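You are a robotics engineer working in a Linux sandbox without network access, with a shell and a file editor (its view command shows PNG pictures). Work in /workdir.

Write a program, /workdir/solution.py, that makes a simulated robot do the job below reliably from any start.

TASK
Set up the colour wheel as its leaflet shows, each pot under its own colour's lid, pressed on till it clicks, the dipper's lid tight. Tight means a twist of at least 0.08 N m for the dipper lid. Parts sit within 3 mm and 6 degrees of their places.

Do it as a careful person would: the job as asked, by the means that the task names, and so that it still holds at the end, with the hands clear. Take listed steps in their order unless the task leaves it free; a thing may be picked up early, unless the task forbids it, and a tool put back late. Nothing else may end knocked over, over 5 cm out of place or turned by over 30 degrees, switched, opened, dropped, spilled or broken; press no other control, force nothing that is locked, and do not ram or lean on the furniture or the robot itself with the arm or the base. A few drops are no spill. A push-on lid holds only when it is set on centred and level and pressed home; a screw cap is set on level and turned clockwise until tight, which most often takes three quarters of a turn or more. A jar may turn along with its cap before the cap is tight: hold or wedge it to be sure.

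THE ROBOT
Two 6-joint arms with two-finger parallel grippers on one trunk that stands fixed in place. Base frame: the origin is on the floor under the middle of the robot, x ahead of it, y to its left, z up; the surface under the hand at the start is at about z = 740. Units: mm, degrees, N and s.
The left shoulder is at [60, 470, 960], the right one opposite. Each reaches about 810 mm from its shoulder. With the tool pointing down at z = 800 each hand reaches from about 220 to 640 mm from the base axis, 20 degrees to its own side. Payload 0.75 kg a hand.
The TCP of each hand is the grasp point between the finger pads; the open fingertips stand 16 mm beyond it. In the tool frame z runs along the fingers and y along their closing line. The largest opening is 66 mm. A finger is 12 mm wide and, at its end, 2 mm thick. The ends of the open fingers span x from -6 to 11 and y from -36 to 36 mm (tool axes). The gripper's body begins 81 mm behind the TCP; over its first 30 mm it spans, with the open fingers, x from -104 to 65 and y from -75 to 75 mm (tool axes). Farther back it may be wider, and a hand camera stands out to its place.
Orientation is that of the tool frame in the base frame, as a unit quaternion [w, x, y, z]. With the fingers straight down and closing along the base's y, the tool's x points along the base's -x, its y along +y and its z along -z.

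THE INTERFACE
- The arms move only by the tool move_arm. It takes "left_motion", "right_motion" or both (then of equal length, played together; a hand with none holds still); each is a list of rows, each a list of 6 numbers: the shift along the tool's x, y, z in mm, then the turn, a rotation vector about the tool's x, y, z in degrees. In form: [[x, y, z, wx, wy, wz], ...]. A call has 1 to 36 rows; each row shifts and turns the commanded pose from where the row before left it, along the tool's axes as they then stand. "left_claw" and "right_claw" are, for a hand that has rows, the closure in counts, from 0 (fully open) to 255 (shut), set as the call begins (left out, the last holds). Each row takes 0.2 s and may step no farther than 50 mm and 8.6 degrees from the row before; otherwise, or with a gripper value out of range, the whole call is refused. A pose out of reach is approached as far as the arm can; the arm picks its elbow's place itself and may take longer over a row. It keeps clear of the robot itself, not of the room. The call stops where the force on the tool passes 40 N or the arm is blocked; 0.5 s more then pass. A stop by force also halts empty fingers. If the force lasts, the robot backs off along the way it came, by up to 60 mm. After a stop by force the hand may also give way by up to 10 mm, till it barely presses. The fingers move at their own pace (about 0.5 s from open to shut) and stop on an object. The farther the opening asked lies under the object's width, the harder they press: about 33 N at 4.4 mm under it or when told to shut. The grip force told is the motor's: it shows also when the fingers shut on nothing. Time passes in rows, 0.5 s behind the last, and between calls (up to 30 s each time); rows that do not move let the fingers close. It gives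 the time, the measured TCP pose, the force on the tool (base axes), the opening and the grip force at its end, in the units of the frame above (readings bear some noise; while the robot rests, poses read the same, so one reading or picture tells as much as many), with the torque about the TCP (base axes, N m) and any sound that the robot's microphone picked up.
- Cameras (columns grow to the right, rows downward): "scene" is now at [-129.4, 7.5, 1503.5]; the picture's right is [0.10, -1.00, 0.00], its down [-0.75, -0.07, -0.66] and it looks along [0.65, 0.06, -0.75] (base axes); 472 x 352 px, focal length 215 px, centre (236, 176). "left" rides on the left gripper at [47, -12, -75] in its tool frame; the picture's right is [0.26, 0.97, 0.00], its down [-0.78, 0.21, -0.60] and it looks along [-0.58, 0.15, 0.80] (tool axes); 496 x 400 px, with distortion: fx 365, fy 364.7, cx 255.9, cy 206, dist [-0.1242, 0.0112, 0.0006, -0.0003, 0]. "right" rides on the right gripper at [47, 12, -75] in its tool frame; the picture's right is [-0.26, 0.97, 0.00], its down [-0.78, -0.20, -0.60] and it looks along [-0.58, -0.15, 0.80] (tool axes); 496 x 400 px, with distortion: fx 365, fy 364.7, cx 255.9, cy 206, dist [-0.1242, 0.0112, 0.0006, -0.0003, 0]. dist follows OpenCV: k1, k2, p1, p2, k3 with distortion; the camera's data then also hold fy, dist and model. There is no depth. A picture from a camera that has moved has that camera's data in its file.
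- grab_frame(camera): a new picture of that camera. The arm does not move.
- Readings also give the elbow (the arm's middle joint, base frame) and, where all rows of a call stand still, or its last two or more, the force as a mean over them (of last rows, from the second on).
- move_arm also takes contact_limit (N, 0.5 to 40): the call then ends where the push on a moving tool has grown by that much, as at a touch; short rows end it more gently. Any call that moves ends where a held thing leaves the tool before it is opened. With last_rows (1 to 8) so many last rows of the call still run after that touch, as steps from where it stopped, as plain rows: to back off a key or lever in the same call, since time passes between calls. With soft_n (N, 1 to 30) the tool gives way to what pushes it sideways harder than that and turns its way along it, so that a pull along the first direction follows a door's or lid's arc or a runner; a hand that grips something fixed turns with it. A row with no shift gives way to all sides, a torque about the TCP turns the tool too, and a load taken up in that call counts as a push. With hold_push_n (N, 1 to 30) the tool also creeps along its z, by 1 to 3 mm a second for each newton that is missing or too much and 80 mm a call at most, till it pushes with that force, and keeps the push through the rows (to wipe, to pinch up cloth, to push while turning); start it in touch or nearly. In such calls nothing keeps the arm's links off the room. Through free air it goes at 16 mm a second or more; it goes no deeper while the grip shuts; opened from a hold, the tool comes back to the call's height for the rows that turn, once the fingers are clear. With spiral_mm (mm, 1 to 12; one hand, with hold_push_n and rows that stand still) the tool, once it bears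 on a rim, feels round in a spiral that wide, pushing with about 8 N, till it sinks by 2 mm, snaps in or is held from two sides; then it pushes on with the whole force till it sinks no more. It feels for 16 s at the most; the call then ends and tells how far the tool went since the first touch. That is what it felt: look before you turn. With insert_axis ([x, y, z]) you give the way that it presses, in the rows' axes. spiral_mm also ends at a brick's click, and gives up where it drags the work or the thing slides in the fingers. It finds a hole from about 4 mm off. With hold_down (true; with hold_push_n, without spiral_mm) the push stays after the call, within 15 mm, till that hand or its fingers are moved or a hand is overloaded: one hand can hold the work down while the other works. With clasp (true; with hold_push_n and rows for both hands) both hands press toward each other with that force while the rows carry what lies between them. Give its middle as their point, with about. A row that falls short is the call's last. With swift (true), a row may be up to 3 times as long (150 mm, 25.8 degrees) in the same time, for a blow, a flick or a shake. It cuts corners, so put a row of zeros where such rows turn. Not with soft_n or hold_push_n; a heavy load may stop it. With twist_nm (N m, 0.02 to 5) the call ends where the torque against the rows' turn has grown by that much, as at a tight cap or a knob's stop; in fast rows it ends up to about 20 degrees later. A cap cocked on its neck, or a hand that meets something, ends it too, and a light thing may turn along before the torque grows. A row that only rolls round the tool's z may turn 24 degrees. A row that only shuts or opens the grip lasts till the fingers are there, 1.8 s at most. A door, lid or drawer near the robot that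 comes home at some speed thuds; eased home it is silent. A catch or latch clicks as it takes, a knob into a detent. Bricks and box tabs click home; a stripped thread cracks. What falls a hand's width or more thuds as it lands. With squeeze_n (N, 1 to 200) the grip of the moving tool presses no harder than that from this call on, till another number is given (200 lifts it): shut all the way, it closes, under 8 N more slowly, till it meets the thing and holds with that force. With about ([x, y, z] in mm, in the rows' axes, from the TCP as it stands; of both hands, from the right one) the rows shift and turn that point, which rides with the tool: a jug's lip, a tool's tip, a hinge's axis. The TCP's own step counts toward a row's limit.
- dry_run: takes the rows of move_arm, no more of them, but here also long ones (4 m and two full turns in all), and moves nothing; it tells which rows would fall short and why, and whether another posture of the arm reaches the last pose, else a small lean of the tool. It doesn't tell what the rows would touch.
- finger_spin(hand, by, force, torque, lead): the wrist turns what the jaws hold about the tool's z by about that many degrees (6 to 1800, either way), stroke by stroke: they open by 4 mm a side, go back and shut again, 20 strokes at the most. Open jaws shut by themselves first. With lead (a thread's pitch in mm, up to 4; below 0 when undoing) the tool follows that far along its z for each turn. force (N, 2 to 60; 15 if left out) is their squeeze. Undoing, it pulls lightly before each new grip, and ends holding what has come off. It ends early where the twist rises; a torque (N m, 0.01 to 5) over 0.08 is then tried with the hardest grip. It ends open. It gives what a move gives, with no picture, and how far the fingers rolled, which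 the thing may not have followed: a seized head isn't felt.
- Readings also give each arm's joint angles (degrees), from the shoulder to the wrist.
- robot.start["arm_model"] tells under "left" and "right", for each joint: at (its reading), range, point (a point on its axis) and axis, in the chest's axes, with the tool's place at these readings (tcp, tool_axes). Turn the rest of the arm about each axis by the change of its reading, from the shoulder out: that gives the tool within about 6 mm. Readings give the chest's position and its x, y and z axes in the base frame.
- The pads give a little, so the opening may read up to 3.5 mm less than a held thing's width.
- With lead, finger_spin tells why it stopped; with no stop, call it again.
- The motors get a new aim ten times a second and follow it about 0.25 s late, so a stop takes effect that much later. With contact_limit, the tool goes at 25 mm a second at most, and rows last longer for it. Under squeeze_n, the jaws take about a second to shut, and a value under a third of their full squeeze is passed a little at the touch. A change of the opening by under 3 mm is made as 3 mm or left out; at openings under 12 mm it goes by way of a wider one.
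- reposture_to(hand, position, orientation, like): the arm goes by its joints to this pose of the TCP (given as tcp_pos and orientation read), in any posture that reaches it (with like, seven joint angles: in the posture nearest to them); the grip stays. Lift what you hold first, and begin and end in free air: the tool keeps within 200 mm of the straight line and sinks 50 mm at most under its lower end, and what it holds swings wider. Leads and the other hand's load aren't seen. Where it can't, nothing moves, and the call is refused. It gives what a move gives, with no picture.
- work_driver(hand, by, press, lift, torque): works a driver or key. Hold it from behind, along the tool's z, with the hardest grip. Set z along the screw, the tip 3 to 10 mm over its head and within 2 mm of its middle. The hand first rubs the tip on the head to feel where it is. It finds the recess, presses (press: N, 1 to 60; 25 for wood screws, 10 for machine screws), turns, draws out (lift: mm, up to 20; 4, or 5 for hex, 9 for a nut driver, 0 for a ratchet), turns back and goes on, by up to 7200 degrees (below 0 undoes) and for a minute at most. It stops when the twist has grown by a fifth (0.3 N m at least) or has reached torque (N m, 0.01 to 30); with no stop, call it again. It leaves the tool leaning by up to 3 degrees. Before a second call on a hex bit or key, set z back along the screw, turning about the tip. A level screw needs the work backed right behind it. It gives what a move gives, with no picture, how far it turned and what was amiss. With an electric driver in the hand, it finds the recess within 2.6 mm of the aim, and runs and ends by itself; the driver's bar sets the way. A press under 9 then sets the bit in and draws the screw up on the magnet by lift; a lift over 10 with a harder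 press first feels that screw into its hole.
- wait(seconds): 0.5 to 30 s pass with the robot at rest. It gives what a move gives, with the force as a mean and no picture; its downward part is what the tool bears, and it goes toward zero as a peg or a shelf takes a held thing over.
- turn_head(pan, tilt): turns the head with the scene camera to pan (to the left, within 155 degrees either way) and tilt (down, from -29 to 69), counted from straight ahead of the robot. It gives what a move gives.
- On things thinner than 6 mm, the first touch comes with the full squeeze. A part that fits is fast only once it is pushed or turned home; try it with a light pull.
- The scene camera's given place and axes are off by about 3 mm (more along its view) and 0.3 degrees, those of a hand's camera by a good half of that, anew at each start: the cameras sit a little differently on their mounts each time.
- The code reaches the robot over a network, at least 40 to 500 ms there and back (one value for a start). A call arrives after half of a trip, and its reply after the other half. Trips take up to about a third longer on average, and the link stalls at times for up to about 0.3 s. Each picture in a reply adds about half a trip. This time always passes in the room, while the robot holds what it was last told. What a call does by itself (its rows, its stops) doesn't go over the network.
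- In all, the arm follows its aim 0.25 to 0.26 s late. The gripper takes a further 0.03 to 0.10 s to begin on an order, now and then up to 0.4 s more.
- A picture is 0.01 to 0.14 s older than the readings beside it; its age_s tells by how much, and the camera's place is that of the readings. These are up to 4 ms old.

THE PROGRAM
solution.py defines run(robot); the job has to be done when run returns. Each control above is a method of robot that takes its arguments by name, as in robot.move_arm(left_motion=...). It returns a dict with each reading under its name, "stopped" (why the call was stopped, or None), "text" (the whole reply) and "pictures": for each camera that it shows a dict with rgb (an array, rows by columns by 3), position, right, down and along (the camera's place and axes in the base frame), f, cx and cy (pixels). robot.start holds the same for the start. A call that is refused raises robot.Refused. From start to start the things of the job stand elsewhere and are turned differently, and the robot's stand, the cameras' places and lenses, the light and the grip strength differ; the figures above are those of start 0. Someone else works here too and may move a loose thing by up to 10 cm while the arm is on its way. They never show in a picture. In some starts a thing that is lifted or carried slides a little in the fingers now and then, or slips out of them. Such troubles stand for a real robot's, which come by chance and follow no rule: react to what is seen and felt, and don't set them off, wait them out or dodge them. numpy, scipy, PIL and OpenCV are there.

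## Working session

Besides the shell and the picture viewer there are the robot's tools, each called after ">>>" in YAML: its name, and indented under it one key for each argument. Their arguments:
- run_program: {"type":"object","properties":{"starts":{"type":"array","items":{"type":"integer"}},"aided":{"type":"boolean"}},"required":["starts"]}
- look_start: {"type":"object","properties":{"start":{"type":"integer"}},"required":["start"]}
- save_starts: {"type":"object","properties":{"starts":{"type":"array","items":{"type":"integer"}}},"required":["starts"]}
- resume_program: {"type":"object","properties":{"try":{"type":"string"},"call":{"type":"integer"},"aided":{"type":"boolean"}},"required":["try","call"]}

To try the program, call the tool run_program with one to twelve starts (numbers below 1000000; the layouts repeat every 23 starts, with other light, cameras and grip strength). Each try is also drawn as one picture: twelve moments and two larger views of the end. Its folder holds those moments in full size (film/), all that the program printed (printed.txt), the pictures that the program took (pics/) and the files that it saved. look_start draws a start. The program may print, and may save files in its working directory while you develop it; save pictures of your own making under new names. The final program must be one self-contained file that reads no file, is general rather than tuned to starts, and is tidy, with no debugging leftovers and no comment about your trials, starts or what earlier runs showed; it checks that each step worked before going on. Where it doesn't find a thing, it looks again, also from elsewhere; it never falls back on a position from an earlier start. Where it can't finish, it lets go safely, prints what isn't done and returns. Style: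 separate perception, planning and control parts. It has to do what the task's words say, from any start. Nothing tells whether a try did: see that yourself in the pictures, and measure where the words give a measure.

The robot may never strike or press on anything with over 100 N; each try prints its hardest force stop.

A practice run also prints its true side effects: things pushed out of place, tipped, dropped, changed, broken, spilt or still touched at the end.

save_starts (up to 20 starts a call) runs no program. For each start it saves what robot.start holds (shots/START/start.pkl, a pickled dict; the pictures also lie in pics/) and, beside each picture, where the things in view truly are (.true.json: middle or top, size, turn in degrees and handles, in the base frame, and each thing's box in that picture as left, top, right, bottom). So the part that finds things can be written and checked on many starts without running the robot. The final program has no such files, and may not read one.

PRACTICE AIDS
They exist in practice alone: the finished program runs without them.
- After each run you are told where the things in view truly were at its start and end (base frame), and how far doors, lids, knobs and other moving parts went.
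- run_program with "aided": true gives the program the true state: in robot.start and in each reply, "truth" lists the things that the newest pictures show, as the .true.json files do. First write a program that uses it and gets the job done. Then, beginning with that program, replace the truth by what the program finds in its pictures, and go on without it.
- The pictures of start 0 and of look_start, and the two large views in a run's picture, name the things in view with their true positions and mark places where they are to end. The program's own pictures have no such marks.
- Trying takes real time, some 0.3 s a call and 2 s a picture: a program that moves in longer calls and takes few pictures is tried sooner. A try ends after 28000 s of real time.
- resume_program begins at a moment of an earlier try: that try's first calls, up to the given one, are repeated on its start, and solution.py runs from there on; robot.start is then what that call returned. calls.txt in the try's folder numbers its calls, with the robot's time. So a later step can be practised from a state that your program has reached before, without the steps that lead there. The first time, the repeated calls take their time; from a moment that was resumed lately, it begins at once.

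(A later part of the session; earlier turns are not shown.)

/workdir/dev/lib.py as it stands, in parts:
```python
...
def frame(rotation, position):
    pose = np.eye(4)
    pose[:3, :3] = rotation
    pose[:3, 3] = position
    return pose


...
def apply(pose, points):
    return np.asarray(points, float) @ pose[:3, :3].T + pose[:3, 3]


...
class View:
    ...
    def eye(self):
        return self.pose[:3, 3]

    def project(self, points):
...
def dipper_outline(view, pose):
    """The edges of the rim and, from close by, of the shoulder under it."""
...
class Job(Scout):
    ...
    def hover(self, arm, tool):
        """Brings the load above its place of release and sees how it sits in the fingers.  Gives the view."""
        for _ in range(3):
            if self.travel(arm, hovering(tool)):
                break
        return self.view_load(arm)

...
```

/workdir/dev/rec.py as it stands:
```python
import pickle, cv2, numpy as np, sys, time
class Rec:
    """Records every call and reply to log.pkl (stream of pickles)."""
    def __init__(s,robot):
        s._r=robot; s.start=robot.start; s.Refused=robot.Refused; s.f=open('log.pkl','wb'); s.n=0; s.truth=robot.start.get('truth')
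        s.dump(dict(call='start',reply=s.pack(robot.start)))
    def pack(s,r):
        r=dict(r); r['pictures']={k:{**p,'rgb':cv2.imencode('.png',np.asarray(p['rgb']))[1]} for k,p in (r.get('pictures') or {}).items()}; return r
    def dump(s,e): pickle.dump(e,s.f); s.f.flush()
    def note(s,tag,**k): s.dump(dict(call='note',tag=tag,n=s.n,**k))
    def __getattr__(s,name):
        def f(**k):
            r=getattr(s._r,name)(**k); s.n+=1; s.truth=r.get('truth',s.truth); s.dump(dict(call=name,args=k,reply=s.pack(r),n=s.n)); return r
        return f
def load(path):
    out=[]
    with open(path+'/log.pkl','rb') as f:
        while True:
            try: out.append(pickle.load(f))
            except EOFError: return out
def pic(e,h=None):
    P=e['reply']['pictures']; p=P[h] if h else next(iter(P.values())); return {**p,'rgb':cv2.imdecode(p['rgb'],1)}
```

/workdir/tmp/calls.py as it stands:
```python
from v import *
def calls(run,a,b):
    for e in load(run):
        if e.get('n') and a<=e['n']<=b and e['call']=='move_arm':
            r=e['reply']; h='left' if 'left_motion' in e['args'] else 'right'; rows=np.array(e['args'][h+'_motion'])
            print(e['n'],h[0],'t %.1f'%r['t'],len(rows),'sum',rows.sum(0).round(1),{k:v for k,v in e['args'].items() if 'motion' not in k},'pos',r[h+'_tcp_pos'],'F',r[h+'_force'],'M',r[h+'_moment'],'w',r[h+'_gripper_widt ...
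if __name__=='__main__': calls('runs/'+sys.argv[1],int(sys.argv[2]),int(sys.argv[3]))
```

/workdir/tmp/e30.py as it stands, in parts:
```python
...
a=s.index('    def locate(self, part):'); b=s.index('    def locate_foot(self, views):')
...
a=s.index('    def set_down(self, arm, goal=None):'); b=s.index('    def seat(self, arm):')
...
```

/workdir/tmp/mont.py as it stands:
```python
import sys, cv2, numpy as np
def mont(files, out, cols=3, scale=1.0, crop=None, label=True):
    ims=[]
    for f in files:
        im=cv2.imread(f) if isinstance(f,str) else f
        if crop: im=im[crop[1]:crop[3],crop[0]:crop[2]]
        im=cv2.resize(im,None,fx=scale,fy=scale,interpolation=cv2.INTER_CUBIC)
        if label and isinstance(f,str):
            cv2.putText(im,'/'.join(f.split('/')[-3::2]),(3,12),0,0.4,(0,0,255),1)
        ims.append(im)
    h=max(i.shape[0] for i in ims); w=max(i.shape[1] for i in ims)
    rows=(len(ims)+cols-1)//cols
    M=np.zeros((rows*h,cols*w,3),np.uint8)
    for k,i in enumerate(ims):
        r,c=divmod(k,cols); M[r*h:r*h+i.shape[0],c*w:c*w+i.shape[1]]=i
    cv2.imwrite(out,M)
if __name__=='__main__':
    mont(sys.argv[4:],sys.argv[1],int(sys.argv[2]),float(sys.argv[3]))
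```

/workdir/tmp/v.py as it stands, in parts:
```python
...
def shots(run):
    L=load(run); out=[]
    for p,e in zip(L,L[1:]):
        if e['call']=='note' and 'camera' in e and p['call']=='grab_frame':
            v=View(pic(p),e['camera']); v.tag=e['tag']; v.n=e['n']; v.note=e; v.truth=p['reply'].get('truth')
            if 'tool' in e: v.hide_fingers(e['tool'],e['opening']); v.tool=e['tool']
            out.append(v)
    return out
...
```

>>> run_program:
  starts: [23,24,25,26,28,34]
  aided: true

```text
start 23: the program ran to its end; ended at 1938 s after 1026 calls; force stops 0; side effects: none; picture: runs/035_start23/film.png
truly, at the start (base frame, mm): colour wheel disc middle [510.0, 60.0, 760.0], turned -90.0 degrees; yellow paint pot middle [450.0, 260.0, 769.0], turned -123.0 degrees; orange paint pot middle [628.0, 281.0, 769.0], turned -147.0 degrees; red paint pot middle [454.0, 404.0, 769.0], turned -104.0 degrees; pink paint pot middle [653.0, 107.0, 769.0], turned -71.0 degrees; purple paint pot middle [399.0, 198.0, 769.0], turned -167.0 degrees; blue paint pot middle [400.0, 396.0, 769.0], turned 170.0 degrees; teal paint pot middle [438.0, 317.0, 769.0], turned 11.0 degrees; green paint pot middle [344.0, 302.0, 757.0], turned 43.0 degrees; water dipper middle [639.0, 360.0, 777.0], turned 64.0 degrees; yellow pot lid middle [326.0, -266.0, 745.0], turned -18.0 degrees; orange pot lid middle [443.0, -296.0, 757.0], turned 68.0 degrees; red pot lid middle [645.0, -132.0, 757.0], turned -36.0 degrees; pink pot lid middle [388.0, -81.0, 753.0], turned 71.0 degrees; purple pot lid middle [542.0, -81.0, 757.0], turned 103.0 degrees; blue pot lid middle [433.0, -156.0, 757.0], turned -90.0 degrees
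truly, at the end (base frame, mm): colour wheel disc middle [510.0, 60.0, 760.0], turned -90.0 degrees; yellow paint pot middle [554.0, 44.0, 784.0], turned 100.0 degrees; orange paint pot middle [558.0, 12.0, 774.0], turned -159.0 degrees; red paint pot middle [510.0, -9.0, 774.0], turned -124.0 degrees; pink paint pot middle [424.0, 142.0, 767.0], turned -45.0 degrees; water dipper middle [510.0, 60.0, 782.0], turned 29.0 degrees; yellow pot lid middle [326.0, -266.0, 745.0], turned -18.0 degrees; orange pot lid middle [558.0, 12.0, 790.0], turned 138.0 degrees; red pot lid middle [510.0, -9.0, 790.0], turned -16.0 degrees; pink pot lid middle [387.0, -81.0, 753.0], turned 71.0 degrees; purple pot lid middle [442.0, 59.0, 790.0], turned 112.0 degrees; blue pot lid middle [462.0, 107.0, 790.0], turned -39.0 degrees; teal pot lid middle [510.0, 128.0, 790.0], turned 159.0 degrees; green pot lid middle [558.0, 108.0, 790.0], turned 133.0 degrees; dipper lid middle [510.0, 60.0, 805.0], turned -13.0 degrees
stuck pink pot no hand can take the pink pot to its place
stuck yellow pot no hand can take the yellow pot to its place
calls 1026 cpu 153

start 24: the program ran to its end; ended at 4154 s after 2280 calls; force stops 0; side effects: wheel pot red on the floor; picture: runs/035_start24/film.png
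truly, at the start (base frame, mm): colour wheel disc middle [510.0, 10.0, 760.0], turned -90.0 degrees; yellow paint pot middle [380.0, 12.0, 757.0], turned -96.0 degrees; orange paint pot middle [651.0, 188.0, 769.0], turned -71.0 degrees; red paint pot middle [448.0, 196.0, 769.0], turned 104.0 degrees; pink paint pot middle [569.0, 226.0, 769.0], turned -90.0 degrees; purple paint pot middle [354.0, 272.0, 757.0], turned 89.0 degrees; blue paint pot middle [440.0, 277.0, 769.0], turned -152.0 degrees; teal paint pot middle [506.0, 218.0, 769.0], turned 82.0 degrees; green paint pot middle [444.0, 347.0, 769.0], turned 143.0 degrees; water dipper middle [623.0, 329.0, 777.0], turned 30.0 degrees; yellow pot lid middle [504.0, -269.0, 757.0], turned 128.0 degrees; orange pot lid middle [374.0, -303.0, 745.0], turned 36.0 degrees; red pot lid middle [654.0, -165.0, 757.0], turned 63.0 degrees; pink pot lid middle [472.0, -154.0, 757.0], turned 1.0 degrees; purple pot lid middle [560.0, -129.0, 757.0], turned 7.0 degrees; blue pot lid middle [433.0, -206.0, 757.0], turned -90.0 degrees
truly, at the end (base frame, mm): colour wheel disc middle [510.0, 9.0, 760.0], turned -90.0 degrees; yellow paint pot middle [342.0, 44.0, 755.0], turned -75.0 degrees; orange paint pot middle [558.0, -40.0, 774.0], turned -171.0 degrees; pink paint pot middle [372.0, 103.0, 755.0], turned 170.0 degrees; purple paint pot middle [442.0, 9.0, 774.0], turned 143.0 degrees; water dipper middle [510.0, 9.0, 782.0], turned -29.0 degrees; yellow pot lid middle [504.0, -269.0, 757.0], turned 128.0 degrees; pink pot lid middle [472.0, -154.0, 757.0], turned 1.0 degrees; blue pot lid middle [462.0, 57.0, 790.0], turned -157.0 degrees; teal pot lid middle [510.0, 77.0, 790.0], turned -51.0 degrees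; green pot lid middle [558.0, 56.0, 790.0], turned -142.0 degrees; dipper lid middle [510.0, 9.0, 805.0], turned 33.0 degrees
stuck pink pot no hand can take the pink pot to its place
stuck red pot the red pot could not be found
stuck yellow pot the red pot could not be found
stuck purple lid the purple lid could not be found
stuck orange lid no hand can take the orange lid to its place
calls 2280 cpu 649

start 25: the program ran to its end; ended at 2406 s after 1735 calls; force stops 2, the hardest at 43 N; side effects: none; picture: runs/035_start25/film.png
truly, at the start (base frame, mm): colour wheel disc middle [510.0, 60.0, 760.0], turned -90.0 degrees; yellow paint pot middle [501.0, 276.0, 769.0], turned -90.0 degrees; orange paint pot middle [587.0, 211.0, 769.0], turned 103.0 degrees; red paint pot middle [446.0, 207.0, 769.0], turned -98.0 degrees; pink paint pot middle [657.0, 160.0, 769.0], turned -76.0 degrees; purple paint pot middle [348.0, 334.0, 757.0], turned -104.0 degrees; blue paint pot middle [342.0, 278.0, 757.0], turned 42.0 degrees; teal paint pot middle [378.0, 219.0, 757.0], turned -46.0 degrees; green paint pot middle [427.0, 317.0, 769.0], turned 145.0 degrees; water dipper middle [533.0, 412.0, 777.0], turned 28.0 degrees; yellow pot lid middle [495.0, -223.0, 757.0], turned -155.0 degrees; orange pot lid middle [401.0, -283.0, 757.0], turned -45.0 degrees; red pot lid middle [569.0, -156.0, 757.0], turned -90.0 degrees; pink pot lid middle [322.0, -42.0, 745.0], turned 99.0 degrees; purple pot lid middle [647.0, -109.0, 757.0], turned 147.0 degrees; blue pot lid middle [364.0, -132.0, 745.0], turned -36.0 degrees
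truly, at the end (base frame, mm): colour wheel disc middle [539.0, 54.0, 760.0], turned -96.0 degrees; yellow paint pot middle [605.0, 45.0, 780.0], turned -52.0 degrees; red paint pot middle [532.0, -13.0, 774.0], turned -152.0 degrees; pink paint pot middle [501.0, 104.0, 778.0], turned -104.0 degrees; blue paint pot middle [355.0, 112.0, 755.0], turned 149.0 degrees; teal paint pot middle [546.0, 122.0, 774.0], turned -61.0 degrees; green paint pot middle [592.0, 96.0, 774.0], turned 149.0 degrees; water dipper middle [539.0, 54.0, 782.0], turned -38.0 degrees; yellow pot lid middle [498.0, -225.0, 757.0], turned -155.0 degrees; orange pot lid middle [582.0, 1.0, 790.0], turned 56.0 degrees; red pot lid middle [532.0, -13.0, 790.0], turned -76.0 degrees; pink pot lid middle [322.0, -42.0, 745.0], turned 99.0 degrees; purple pot lid middle [472.0, 61.0, 790.0], turned 172.0 degrees; blue pot lid middle [364.0, -132.0, 745.0], turned -36.0 degrees; teal pot lid middle [546.0, 122.0, 790.0], turned -61.0 degrees; green pot lid middle [592.0, 96.0, 790.0], turned -55.0 degrees
stuck pink pot no hand can take the pink pot to its place
stuck yellow pot no hand can take the yellow pot to its place
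stuck blue pot the blue pot would not go into its place
calls 1735 cpu 215

start 26: the program ran to its end; ended at 2385 s after 1425 calls; force stops 0; side effects: wheel pot pink is still touched; picture: runs/035_start26/film.png
truly, at the start (base frame, mm): colour wheel disc middle [510.0, -40.0, 760.0], turned -90.0 degrees; yellow paint pot middle [415.0, 315.0, 769.0], turned 128.0 degrees; orange paint pot middle [551.0, 138.0, 769.0], turned 114.0 degrees; red paint pot middle [370.0, 237.0, 757.0], turned -160.0 degrees; pink paint pot middle [629.0, 108.0, 769.0], turned 173.0 degrees; purple paint pot middle [351.0, 164.0, 757.0], turned 152.0 degrees; blue paint pot middle [484.0, 247.0, 769.0], turned 85.0 degrees; teal paint pot middle [473.0, 114.0, 769.0], turned 145.0 degrees; green paint pot middle [407.0, 93.0, 769.0], turned -66.0 degrees; water dipper middle [636.0, 190.0, 777.0], turned 73.0 degrees; yellow pot lid middle [399.0, -341.0, 757.0], turned 136.0 degrees; red pot lid middle [659.0, -186.0, 757.0], turned 177.0 degrees; pink pot lid middle [433.0, -190.0, 757.0], turned -90.0 degrees; purple pot lid middle [665.0, -135.0, 757.0], turned 23.0 degrees; blue pot lid middle [295.0, -191.0, 745.0], turned 151.0 degrees; teal pot lid middle [487.0, -229.0, 757.0], turned -90.0 degrees
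truly, at the end (base frame, mm): colour wheel disc middle [511.0, -39.0, 760.0], turned -90.0 degrees; yellow paint pot middle [579.0, -39.0, 774.0], turned 9.0 degrees; orange paint pot middle [559.0, -87.0, 774.0], turned 17.0 degrees; purple paint pot middle [443.0, -39.0, 774.0], turned 34.0 degrees; blue paint pot middle [463.0, 9.0, 774.0], turned 76.0 degrees; teal paint pot middle [511.0, 29.0, 774.0], turned 136.0 degrees; green paint pot middle [559.0, 9.0, 774.0], turned -38.0 degrees; water dipper middle [511.0, -39.0, 782.0], turned 31.0 degrees; yellow pot lid middle [579.0, -39.0, 790.0], turned -151.0 degrees; orange pot lid middle [559.0, -87.0, 790.0], turned 100.0 degrees; red pot lid middle [511.0, -107.0, 790.0], turned -165.0 degrees; pink pot lid middle [462.0, -87.0, 773.0], turned 59.0 degrees; purple pot lid middle [443.0, -39.0, 790.0], turned 39.0 degrees; blue pot lid middle [463.0, 9.0, 790.0], turned 111.0 degrees; teal pot lid middle [511.0, 29.0, 790.0], turned -57.0 degrees; green pot lid middle [559.0, 9.0, 790.0], turned 4.0 degrees
stuck pink pot the pink pot could not be found
calls 1425 cpu 214

start 28: the program ran to its end; ended at 1784 s after 1051 calls; force stops 0; side effects: none; picture: runs/035_start28/film.png
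truly, at the start (base frame, mm): colour wheel disc middle [510.0, 10.0, 760.0], turned -90.0 degrees; yellow paint pot middle [347.0, 256.0, 757.0], turned 26.0 degrees; orange paint pot middle [617.0, 220.0, 769.0], turned -144.0 degrees; red paint pot middle [353.0, 315.0, 757.0], turned -146.0 degrees; pink paint pot middle [664.0, 131.0, 769.0], turned -143.0 degrees; purple paint pot middle [443.0, 271.0, 769.0], turned -157.0 degrees; blue paint pot middle [419.0, 344.0, 769.0], turned 31.0 degrees; teal paint pot middle [447.0, 159.0, 769.0], turned -163.0 degrees; green paint pot middle [482.0, 372.0, 769.0], turned -104.0 degrees; water dipper middle [521.0, 306.0, 777.0], turned -79.0 degrees; yellow pot lid middle [429.0, -306.0, 757.0], turned -165.0 degrees; orange pot lid middle [497.0, -340.0, 757.0], turned 32.0 degrees; red pot lid middle [581.0, -147.0, 757.0], turned -178.0 degrees; pink pot lid middle [446.0, -183.0, 757.0], turned 31.0 degrees; purple pot lid middle [647.0, -191.0, 757.0], turned -172.0 degrees; blue pot lid middle [339.0, -177.0, 745.0], turned -149.0 degrees
truly, at the end (base frame, mm): colour wheel disc middle [511.0, 11.0, 760.0], turned -90.0 degrees; orange paint pot middle [558.0, -38.0, 774.0], turned -121.0 degrees; red paint pot middle [511.0, -58.0, 774.0], turned 164.0 degrees; pink paint pot middle [463.0, -37.0, 774.0], turned -152.0 degrees; purple paint pot middle [443.0, 11.0, 774.0], turned -173.0 degrees; blue paint pot middle [463.0, 59.0, 774.0], turned 73.0 degrees; teal paint pot middle [512.0, 79.0, 774.0], turned -172.0 degrees; green paint pot middle [559.0, 58.0, 774.0], turned -160.0 degrees; water dipper middle [511.0, 11.0, 782.0], turned -92.0 degrees; yellow pot lid middle [579.0, 10.0, 790.0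], turned 95.0 degrees; orange pot lid middle [558.0, -38.0, 790.0], turned 38.0 degrees; red pot lid middle [511.0, -58.0, 790.0], turned 82.0 degrees; pink pot lid middle [463.0, -37.0, 790.0], turned 40.0 degrees; purple pot lid middle [443.0, 11.0, 790.0], turned -170.0 degrees; blue pot lid middle [463.0, 59.0, 790.0], turned 160.0 degrees; teal pot lid middle [512.0, 79.0, 790.0], turned -42.0 degrees
calls 1051 cpu 127

start 34: the program ran to its end; ended at 1016 s after 522 calls; force stops 0; side effects: none; picture: runs/035_start34/film.png
truly, at the start (base frame, mm): colour wheel disc middle [510.0, -40.0, 760.0], turned -90.0 degrees; yellow paint pot middle [430.0, 212.0, 769.0], turned -128.0 degrees; orange paint pot middle [653.0, -22.0, 769.0], turned -75.0 degrees; red paint pot middle [344.0, 249.0, 757.0], turned 178.0 degrees; pink paint pot middle [630.0, 95.0, 769.0], turned -126.0 degrees; purple paint pot middle [367.0, 130.0, 755.0], turned 90.0 degrees; blue paint pot middle [421.0, 274.0, 769.0], turned 4.0 degrees; teal paint pot middle [367.0, -150.0, 757.0], turned 37.0 degrees; green paint pot middle [460.0, 342.0, 769.0], turned 162.0 degrees; water dipper middle [633.0, 292.0, 777.0], turned -105.0 degrees; yellow pot lid middle [342.0, -361.0, 745.0], turned -26.0 degrees; orange pot lid middle [457.0, -406.0, 757.0], turned -20.0 degrees; red pot lid middle [664.0, -212.0, 757.0], turned -57.0 degrees; pink pot lid middle [433.0, -190.0, 757.0], turned -90.0 degrees; purple pot lid middle [592.0, -219.0, 757.0], turned -144.0 degrees; blue pot lid middle [433.0, -256.0, 757.0], turned -90.0 degrees
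truly, at the end (base frame, mm): colour wheel disc middle [510.0, -40.0, 760.0], turned -90.0 degrees; yellow paint pot middle [430.0, 212.0, 769.0], turned -128.0 degrees; orange paint pot middle [292.0, 44.0, 757.0], turned 25.0 degrees; red paint pot middle [344.0, 249.0, 757.0], turned 178.0 degrees; pink paint pot middle [630.0, 95.0, 769.0], turned -126.0 degrees; purple paint pot middle [367.0, 130.0, 755.0], turned 90.0 degrees; blue paint pot middle [421.0, 274.0, 769.0], turned 4.0 degrees; teal paint pot middle [367.0, -150.0, 757.0], turned 37.0 degrees; green paint pot middle [460.0, 342.0, 769.0], turned 162.0 degrees; water dipper middle [511.0, -41.0, 789.0], turned -148.0 degrees; yellow pot lid middle [342.0, -361.0, 745.0], turned -26.0 degrees; orange pot lid middle [457.0, -406.0, 757.0], turned -20.0 degrees; pink pot lid middle [433.0, -190.0, 757.0], turned -90.0 degrees; purple pot lid middle [592.0, -219.0, 757.0], turned -144.0 degrees; blue pot lid middle [433.0, -256.0, 757.0], turned -90.0 degrees; teal pot lid middle [501.0, -256.0, 757.0], turned -90.0 degrees
stuck dipper no hand can take the dipper to its place
Stopped: no hand can take the dipper to its place.
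Not done: dipper, dipper lid, pink pot, red pot, orange pot, yellow pot, green pot, teal pot, blue pot, purple pot, green lid, teal lid, blue lid, purple lid, pink lid, red lid, orange lid, yellow lid
calls 522 cpu 244
```

```bash
cd /workdir && python3 tmp/r2.py 035
```

```text
24 @158 dipper lid off -99 z 863 x1 
25 @182 dipper lid off -91 z 862 x3 
23 @698 purple pot off -43 z 843 went  12 off -32 tilt  46 z 778 x1 
23 @537 green pot  off -39 z 846 went   9 off -30 tilt  51 z 778 x1 
28 @519 teal pot   off -34 z 810 went   9 off -32 tilt   0 z 774 x1 
24 @1004 green pot  off -33 z 827 went   5 off -37 tilt  46 z 779 x2 
26 @873 purple pot off -33 z 836 went   8 off -32 tilt  55 z 778 x1 
24 @2239 orange lid off -31 z 841 went  43 off   9 tilt  43 z 766 x2 STUCK
24 @97 dipper     off -30 z 846 went   3 off -27 tilt   0 z 794 x1 
25 @516 yellow pot off -29 z 829 went  11 off -33 tilt  81 z 780 x1 STUCK
23 @501 yellow pot off -29 z 834 went  39 off -55 tilt  90 z 784 x1 STUCK
26 @975 teal lid   off -28 z 822 went  35 off  -3 tilt 180 z 774 x4 
25 @342 pink pot   off -26 z 843 went 100 off -36 tilt  82 z 780 x2 STUCK
28 @554 blue pot   off -24 z 833 went  16 off -34 tilt  46 z 779 x1 
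24 @1463 purple lid off -15 z 838 went 284 off 266 tilt   0 z 745 x1 STUCK
28 @863 red lid    off -12 z 836 went  25 off  13 tilt 180 z 757 x3 
24 @692 yellow pot off  26 z 838 went  52 off  68 tilt  90 z 755 x2 STUCK
23 @374 red pot    off  30 z 834 went 109 off  37 tilt  90 z 755 x3 
24 @256 pink pot   off  34 z 832 went  67 off  55 tilt  90 z 755 x1 STUCK
26 @1237 purple lid off  34 z 826 went   2 off  32 tilt   0 z 757 x1 
25 @399 red pot    off  34 z 835 went 108 off 114 tilt  90 z 755 x3 
23 @341 pink pot   off  35 z 835 went  83 off  17 tilt  90 z 767 x1 STUCK
26 @246 pink pot   off  35 z 833 went 266 off 301 tilt  90 z 155 x1 STUCK
26 @916 green lid  off  36 z 823 x1 
28 @756 purple lid off  37 z 804 went   5 off  41 tilt   0 z 745 x1 
26 @1300 red lid    off  43 z 828 went   2 off  42 tilt   0 z 757 x1 
25 @585 blue pot   off  47 z 845 went   2 off  47 tilt   0 z 769 x11 STUCK
24 @339 red pot    off  48 z 834 went 271 off 245 tilt 180 z 17 x1 STUCK
24 @1350 blue lid   off  54 z 806 went  45 off  88 tilt 180 z 745 x4 
26 @1108 blue lid   off  59 z 820 went   7 off  53 tilt 180 z 745 x4 
28 @323 orange pot off  60 z 816 went  52 off  52 tilt  90 z 755 x3 
26 @499 red pot    off  63 z 795 went  14 off  77 tilt  90 z 755 x3 
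28 @967 orange lid off  63 z 792 went   8 off  56 tilt   0 z 757 x1 
25 @1561 teal lid   off  65 z 828 x1 
26 @703 yellow pot off  65 z 815 went  33 off  86 tilt  90 z 755 x3 
26 @603 orange pot off  65 z 817 went  49 off  34 tilt  90 z 755 x3 
23 @581 teal pot   off  80 z 844 went   1 off  81 tilt   0 z 769 x1 
28 @448 green pot  off  86 z 832 went  34 off 114 tilt  90 z 767 x2 
23 @628 blue pot   off  88 z 844 went  28 off 115 tilt  90 z 767 x2 
23 @791 teal lid   off  90 z 830 x1 
24 @1088 blue pot   off 106 z 821 went   3 off 106 tilt  90 z 767 x2 
25 @1689 orange lid off 108 z 831 went   2 off 107 tilt   0 z 757 x1 
26 @97 dipper     off 109 z 842 went  11 off 106 tilt   0 z 777 x1 
26 @1389 yellow lid off 118 z 823 went   5 off 117 tilt   0 z 757 x1 
28 @254 red pot    off 120 z 832 went  12 off 123 tilt   0 z 757 x2 
23 @149 dipper     off 121 z 843 went   1 off 121 tilt   0 z 777 x1 
23 @211 dipper lid off 152 z 818 x2 
28 @130 dipper lid off 155 z 819 x1 
24 @1158 purple pot off 182 z 820 went  44 off 219 tilt  90 z 755 x3 
25 @97 dipper     off 202 z 844 went   5 off 202 tilt   0 z 777 x1 
```

```bash
cd /workdir && grep -h -B4 "note STUCK no hand" runs/035*/trace.txt | grep "plan \|STUCK" | cut -c1-150; grep -n "find_pose\|plan\|pick\|insert\|note\|inspect" runs/035_start34/trace.txt | cut -c1-170 | head -50
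```

```text
 362     plan pink pot [413.1 130.7 763.9]<92.0@-135 Move(inf None lean None goal None)
 362     plan pink pot [413.1 130.7 763.9]<92.0@-135 Move(inf None lean None goal None)
 362     plan pink pot [413.1 130.7 763.9]<92.0@-135 Move(inf None lean None goal None)
 362  note STUCK no hand can take the pink pot to its place ([424.0, 142.0, 767.0], 90, -45.0)
 524     plan yellow pot [530.4  84.1 783.7]<90.0@-171 Move(inf None lean None goal None)
 524     plan yellow pot [530.4  84.1 783.7]<90.0@-171 Move(inf None lean None goal None)
 524     plan yellow pot [530.4  84.1 783.7]<90.0@-171 Move(inf None lean None goal None)
 524  note STUCK no hand can take the yellow pot to its place ([548.0, 87.0, 784.0], 90, -81.0)
 308     plan pink pot [ 468.1 -155.2  764.2]<13.5@-178 Move(inf None lean None goal None)
 308     plan pink pot [ 468.1 -155.2  764.2]<13.5@-178 Move(inf None lean None goal None)
 308     plan pink pot [ 468.1 -155.2  764.2]<13.5@-178 Move(inf None lean None goal None)
 308  note STUCK no hand can take the pink pot to its place ([376.0, 92.0, 755.0], 90, -175.0)
2276     plan orange lid [565.2 -90.9 768.6]<45.1@-57 Move(inf None lean None goal None)
2276     plan orange lid [565.2 -90.9 768.6]<45.1@-57 Move(inf None lean None goal None)
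2276     plan orange lid [565.2 -90.9 768.6]<45.1@-57 Move(inf None lean None goal None)
2276  note STUCK no hand can take the orange lid to its place ([566.0, -87.0, 766.0], 42, -161.0)
 385     plan pink pot [318.1 -43.3 752.3]<10.8@-155 Move(inf None lean None goal None)
 385     plan pink pot [318.1 -43.3 752.3]<10.8@-155 Move(inf None lean None goal None)
 385     plan pink pot [318.1 -43.3 752.3]<10.8@-155 Move(inf None lean None goal None)
 385  note STUCK no hand can take the pink pot to its place ([464.0, 109.0, 780.0], 82, -84.0)
 523     plan yellow pot [562.7  47.2 783.1]<82.4@-133 Move(inf None lean None goal None)
 523     plan yellow pot [562.7  47.2 783.1]<82.4@-133 Move(inf None lean None goal None)
 523     plan yellow pot [562.7  47.2 783.1]<82.4@-133 Move(inf None lean None goal None)
 523  note STUCK no hand can take the yellow pot to its place ([577.0, 58.0, 780.0], 81, -45.0)
 518     plan dipper [377.  135.4 757.2]<36.9@145 Move(inf None lean None goal None)
 518     plan dipper [377.  135.4 757.2]<36.9@145 Move(inf None lean None goal None)
 518     plan dipper [377.  135.4 757.2]<36.9@145 Move(inf None lean None goal None)
 518  note STUCK no hand can take the dipper to its place ([511.0, -41.0, 789.0], 23, -148.0)
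10:  82   plan orange pot [661.2 -15.7 786.1]<0.0@133 Move(29.7 R lean 55 goal [296.5  48.1 774. ]<0.0@0)
13:  89   < pick R orange pot [-11.1  -9.3   2. ]<125.0@40 = True
31: 108    plan dipper [637.5 298.9 801.8]<0.1@-153 Move(3.5 L lean 27 goal None)
34: 112    < pick L dipper [-1.1  0.4 -2.6]<153.0@-20 = True
43: 125     < insert L [517.1 -34.7 805.7]<152.9@-49 11.00 = True
51: 139   < find_pose dipper [523.7 -40.2 781.3] = None ([511.0, -41.0, 789.0], 23, -148.0)
52: 147   < find_pose dipper [517.  -35.2 781.6] = [511.8 -28.2 812.2]<23.4@121 ([511.0, -41.0, 789.0], 23, -148.0)
60: 155   < find_pose dipper [497.1 -86.7 792. ] = None ([511.0, -41.0, 789.0], 23, -148.0)
61: 161   < find_pose dipper [ 541.1 -100.7  792. ] = None ([511.0, -41.0, 789.0], 23, -148.0)
64: 169   < find_pose dipper [532.3 -14.8 792. ] = [512.4 -28.6 811.9]<20.0@132 ([511.0, -41.0, 789.0], 23, -148.0)
69: 177   < find_pose dipper [618.3  87.2 775. ] = None ([511.0, -41.0, 789.0], 23, -148.0)
72: 187   < find_pose dipper [536.1 -64.7 792. ] = [512.3 -27.6 811.5]<23.9@122 ([511.0, -41.0, 789.0], 23, -148.0)
77: 195   < find_pose dipper [490.1  45.3 792. ] = None ([511.0, -41.0, 789.0], 23, -148.0)
80: 205   < find_pose dipper [528.9 -89.1 792. ] = None ([511.0, -41.0, 789.0], 23, -148.0)
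81: 211   < find_pose dipper [566.9 -87.1 792. ] = None ([511.0, -41.0, 789.0], 23, -148.0)
84: 221   < find_pose dipper [562.7 -91.  792. ] = None ([511.0, -41.0, 789.0], 23, -148.0)
85: 227   < find_pose dipper [ 524.7 -113.   792. ] = None ([511.0, -41.0, 789.0], 23, -148.0)
88: 237   < find_pose dipper [ 537.5 -103.2  792. ] = None ([511.0, -41.0, 789.0], 23, -148.0)
91: 245   < find_pose dipper [543.6 -32.  792. ] = [513.3 -29.6 812.3]<22.8@123 ([511.0, -41.0, 789.0], 23, -148.0)
98: 255   < find_pose dipper [529.3 -13.  792. ] = [512.9 -27.5 811.5]<23.2@123 ([511.0, -41.0, 789.0], 23, -148.0)
104: 263   < find_pose dipper [527.3 -89.  792. ] = None ([511.0, -41.0, 789.0], 23, -148.0)
107: 277   < find_pose dipper [531.8 -50.1 792. ] = None ([511.0, -41.0, 789.0], 23, -148.0)
110: 285   < find_pose dipper [581.2 -79.  792. ] = None ([511.0, -41.0, 789.0], 23, -148.0)
111: 289   < find_pose dipper [639.2  -7.  775. ] = None ([511.0, -41.0, 789.0], 23, -148.0)
114: 300   < find_pose dipper [523.9  19.1 792. ] = None ([511.0, -41.0, 789.0], 23, -148.0)
115: 306   < find_pose dipper [451.9  11.1 792. ] = None ([511.0, -41.0, 789.0], 23, -148.0)
118: 318   < find_pose dipper [576.5 -73.5 792. ] = None ([511.0, -41.0, 789.0], 23, -148.0)
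119: 326   < find_pose dipper [ 520.5 -117.5  792. ] = None ([511.0, -41.0, 789.0], 23, -148.0)
122: 336   < find_pose dipper [560.2  31.7 792. ] = None ([511.0, -41.0, 789.0], 23, -148.0)
123: 342   < find_pose dipper [564.2  31.7 792. ] = None ([511.0, -41.0, 789.0], 23, -148.0)
128: 356   < find_pose dipper [575.   14.4 792. ] = None ([511.0, -41.0, 789.0], 23, -148.0)
129: 362   < find_pose dipper [577.   14.4 792. ] = None ([511.0, -41.0, 789.0], 23, -148.0)
140: 386   < find_pose dipper [371.4 109.2 763. ] = None ([511.0, -41.0, 789.0], 23, -148.0)
141: 392   < find_pose dipper [369.4 139.2 763. ] = None ([511.0, -41.0, 789.0], 23, -148.0)
144: 402   < find_pose dipper [ 666.  -221.3  775. ] = None ([511.0, -41.0, 789.0], 23, -148.0)
145: 409   < find_pose dipper [ 640.  -317.3  775. ] = None ([511.0, -41.0, 789.0], 23, -148.0)
148: 419   < find_pose dipper [567.8  85.1 775. ] = None ([511.0, -41.0, 789.0], 23, -148.0)
149: 428   < find_pose dipper [565.8  89.1 775. ] = None ([511.0, -41.0, 789.0], 23, -148.0)
152: 442   < find_pose dipper [446.4   7.9 792. ] = None ([511.0, -41.0, 789.0], 23, -148.0)
153: 452   < find_pose dipper [436.4  -2.1 792. ] = None ([511.0, -41.0, 789.0], 23, -148.0)
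156: 464   < find_pose dipper [374.6 -99.5 763. ] = None ([511.0, -41.0, 789.0], 23, -148.0)
157: 474   < find_pose dipper [370.6 116.5 763. ] = [372.2 135.  758.5]<35.4@144 ([511.0, -41.0, 789.0], 23, -148.0)
159: 474   < inspect L dipper = False
167: 488    < find_pose dipper [528.   45.5 792. ] = None ([511.0, -41.0, 789.0], 23, -148.0)
168: 496    < find_pose dipper [528.   43.5 792. ] = None ([511.0, -41.0, 789.0], 23, -148.0)
175: 510    < find_pose dipper [548.2  46.4 792. ] = None ([511.0, -41.0, 789.0], 23, -148.0)
183: 518    plan dipper [377.  135.4 757.2]<36.9@145 Move(inf None lean None goal None)
185: 518     plan dipper [377.  135.4 757.2]<36.9@145 Move(inf None lean None goal None)
186: 518     plan dipper [377.  135.4 757.2]<36.9@145 Move(inf None lean None goal None)
187: 518     plan dipper [377.  135.4 757.2]<36.9@145 Move(inf None lean None goal None)
```

```bash
cd /workdir && sed -n '24,52p' runs/035_start34/trace.txt | cut -c1-190; python3 tmp/calls.py 035_start34 112 128 | cut -c1-220; cat tmp/r8.py | head -30
```

```text
 102    < recognise dipper [638.3 297.1 801.6]<0.0@172 = [638.2 297.2 801.6]<0.0@170 ([633.0, 292.0, 777.0], 0, -105.0)
 108    < recognise dipper [638.2 297.2 801.6]<0.0@170 = [637.2 297.3 801.8]<0.1@139 ([633.0, 292.0, 777.0], 0, -105.0)
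 108    < recognise dipper [638.2 297.2 801.6]<0.0@170 = [638.1 299.5 801.6]<0.1@169 ([633.0, 292.0, 777.0], 0, -105.0)
 108    < recognise dipper [638.2 297.2 801.6]<0.0@170 = [637.5 298.9 801.8]<0.1@-153 ([633.0, 292.0, 777.0], 0, -105.0)
 108    < orient_dipper  = 0.31
 108    < locate_foot  = True
 108    < locate dipper = None
 108    plan dipper [637.5 298.9 801.8]<0.1@-153 Move(3.5 L lean 27 goal None)
 110    < recognise dipper [637.5 298.9 801.8]<0.1@-153 = [629.2 296.5 801.8]<0.1@-151 ([633.0, 292.0, 777.0], 0, -105.0)
 111    < settle L [628.  296.5 799.3]<152.9@-2 [ 3.2  0.  16.5] = [-0.7  0.  -1. ]
 112    < pick L dipper [-1.1  0.4 -2.6]<153.0@-20 = True
 112    > seat L
 116     < recognise dipper [516.5 -31.3 855.3]<0.8@-123 = None ([515.0, -43.0, 834.0], 1, -152.0)
 116     < hover L [516.8 -34.4 806. ]<152.9@-49 = 
 116     wheel True [ 0.3 -0.3 -0.4] -0.1
 116     < check_seat L = True
 120     < settle L [516.5 -34.  819.2]<152.9@-49 [21.8  0.1 42.8] = [-0.2  0.8  0.8]
 124     < settle L [516.5 -34.  815.2]<152.9@-49 [21.8  0.1 42.8] = [ 0.2 -1.2  0.8]
 125     < lower L [516.5 -34.  805.7]<152.9@-49 11.00 = 8.34
 125     < insert L [517.1 -34.7 805.7]<152.9@-49 11.00 = True
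 128     < let_go L dipper = None
 128    < seat = True
 128   < carry = L
 129   wheel True [ 0.  -0.3 -0.1] 0.1
 129   < recognise dipper [517.2 -35.  806.1]<0.1@157 [3.  3.  3.  0.1 0.1 0. ] = [524.2 -39.6 806. ]<1.9@45 ([511.0, -41.0, 789.0], 23, -148.0)
 131   wheel True [-0.2 -0.1  0.3] 0.0
 131   < find_wheel L = [517.  -35.2 768.9]<0.1@-141
 139   < find_pose dipper [523.7 -40.2 781.3] = None ([511.0, -41.0, 789.0], 23, -148.0)
 147   < find_pose dipper [517.  -35.2 781.6] = [511.8 -28.2 812.2]<23.4@121 ([511.0, -41.0, 789.0], 23, -148.0)
112 l t 177.9 4 sum [0. 0. 0. 0. 0. 0.] {'squeeze_n': 200.0, 'left_claw': 255} pos [625.8, 286.6, 797.5] F [-5.4, 1.5, 1.3] M [0.04, 0.05, 0.05] w 43.4 27.7  
113 l t 179.4 4 sum [-28.5   1.1 -50.5   0.1  -1.   -0.1] {} pos [623.6, 287.3, 835.8] F [0.1, -0.6, -3.6] M [-0.01, -0.04, -0.01] w 43.4 28.5  
114 l t 183.4 17 sum [ -41.4 -331.1    5.6   20.6   -1.3   42. ] {} pos [509.4, -36.3, 837.8] F [-6.2, 8.5, 0.0] M [-0.04, -0.03, 0.04] w 43.4 28.3  
115 l t 184.6 3 sum [-12.2   5.8 -18.2  -0.2  -1.5  -0.5] {} pos [510.8, -38.5, 849.1] F [-4.3, 4.2, -2.2] M [0.03, -0.04, 0.01] w 43.4 27.8  
117 l t 186.8 6 sum [24.8  0.1 45.   0.3  1.6 -0.3] {} pos [512.3, -40.0, 815.3] F [0.5, -1.4, 1.1] M [0.04, 0.06, -0.01] w 43.4 27.3  
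118 l t 187.6 1 sum [-2.3 -9.7 -1.5  0.1 -0.1  0.8] {} pos [510.9, -41.3, 814.7] F [-0.9, 1.6, 0.8] M [0.01, 0.03, -0.03] w 43.4 28.0  
119 l t 188.4 1 sum [-4.2  0.2 -6.4 -0.1 -0.4  0. ] {} pos [509.1, -41.4, 817.1] F [-6.2, 6.9, 0.1] M [0.0, 0.02, 0.04] w 43.4 28.3  
120 l t 189.2 1 sum [ 4.7  8.7  7.7 -0.3  0.5 -0.7] {} pos [510.4, -42.6, 813.4] F [-5.9, 6.5, 0.4] M [-0.03, -0.01, 0.01] w 43.4 27.6  
121 l t 190.1 1 sum [-5.3  0.7 -7.8  0.3 -1.3 -0.8] {} pos [511.4, -41.9, 809.2] F [7.0, -7.9, -0.3] M [0.04, 0.04, -0.08] w 43.4 28.1  
122 l t 190.8 1 sum [-1.8 -8.5 -1.7  0.1  0.2  1. ] {} pos [510.5, -40.4, 811.5] F [-3.1, 3.7, -1.1] M [0.0, 0.01, 0.06] w 43.4 27.9  
123 l t 191.7 1 sum [ 8.3 -1.  12.4  0.1  1.1 -0.1] {} pos [511.6, -41.9, 811.5] F [1.6, -0.8, 0.9] M [0.05, 0.11, 0.03] w 43.4 28.0  
124 l t 192.4 1 sum [ 1.5 -0.1 -0.1  0.   0.3 -0.1] {} pos [510.4, -40.3, 809.5] F [-7.1, 8.2, 1.9] M [-0.06, -0.11, 0.02] w 43.4 28.2  
125 l t 193.7 3 sum [-4.2 -0.3 -2.4  0.1 -1.7  0.4] {} pos [511.7, -42.8, 809.0] F [3.7, -3.5, 0.6] M [0.07, 0.08, -0.01] w 43.4 28.3  
126 l t 194.9 3 sum [ 3.1  4.9  4.2 -0.3  0.6 -0.4] {} pos [512.2, -43.6, 809.0] F [-0.9, 0.4, 3.4] M [-0.01, 0.13, -0.03] w 43.4 28.6  
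127 l t 196.5 4 sum [0. 0. 0. 0. 0. 0.] {'squeeze_n': 200.0, 'left_claw': 37} pos [511.7, -41.9, 806.0] F [0.0, 0.3, 1.0] M [0.07, 0.01, -0.01] w 56.3 0.0  
128 l t 198.3 6 sum [-10.8   3.7 -58.2  -0.3  -0.6   0.4] {} pos [500.0, -28.3, 848.3] F [6.6, -8.6, -2.1] M [-0.06, -0.01, 0.01] w 56.3 0.0  
from v import *
# args: run:call:x,y,z:count ...
rows=[]
for a in sys.argv[1:]:
    run,n,c,k=a.split(':'); V=[v for v in shots('runs/'+run) if v.n>int(n)][:int(k)]
    rows+=[crop(v,[float(x) for x in c.split(',')],75,2,label=run[-2:]+' '+str(v.n)) for v in V]
while len(rows)%5: rows.append(rows[0]*0)
cv2.imwrite('tmp/a.png',np.vstack([np.hstack(rows[i:i+5]) for i in range(0,len(rows),5)]))
```

```bash
cd /workdir && cat > tmp/q.py <<'E'
from v import *
V=[v for v in shots('runs/035_start34') if v.n in (110,116)]
V+=[v for v in shots('runs/034_start34') if v.tag in ('pick','view_load')][2:4]
ims=[]
P=[frame(np.eye(3),[629.2,296.5,801.8]),frame(np.eye(3),[516.5,-31.3,855.3]),None,None]
for v,p in zip(V,P):
    im=v.image[...,::-1].astype(np.uint8).copy()
    if p is not None:
        for q in v.project(apply(p,dipper_outline(v,p).points)): cv2.circle(im,tuple(np.round(q).astype(int)),1,(0,0,255),-1)
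    cv2.putText(im,'%s %d'%(v.tag,v.n),(3,14),0,0.5,(0,0,255),1); ims.append(im)
cv2.imwrite('tmp/a.png',np.vstack([np.hstack(ims[:2]),np.hstack(ims[2:])]))
E
python3 tmp/q.py; grep -n "dipper" runs/034_start34/trace.txt | sed -n '6,16p' | cut -c1-170
```

```text
27: 108    < recognise dipper [638.4 298.  801.5]<0.0@141 = [637.3 300.4 801.8]<0.1@-148 ([633.0, 292.0, 777.0], 0, -105.0)
28: 108    < orient_dipper  = 0.31
30: 108    < locate_closely dipper = True
31: 108    < locate dipper = True
32: 108    plan dipper [637.3 300.4 801.8]<0.1@-148 Move(3.5 L lean 27 goal None)
33: 110    < recognise dipper [637.3 300.4 801.8]<0.1@-148 = [638.9 299.9 801.7]<0.2@-143 ([633.0, 292.0, 777.0], 0, -105.0)
35: 112    < pick L dipper [-1.1  0.4 -2.6]<153.0@-20 = True
37: 116     < recognise dipper [519.  -28.9 851.9]<0.7@-125 = [520.3 -30.5 853.2]<0.6@166 ([512.0, -35.0, 830.0], 0, -152.0)
41: 118     note DROP dipper [517.  -31.3 842. ] ([507.0, -42.0, 790.0], 38, -116.0)
44: 118   > carry dipper
45: 134    < locate_lying_dipper  = False
```

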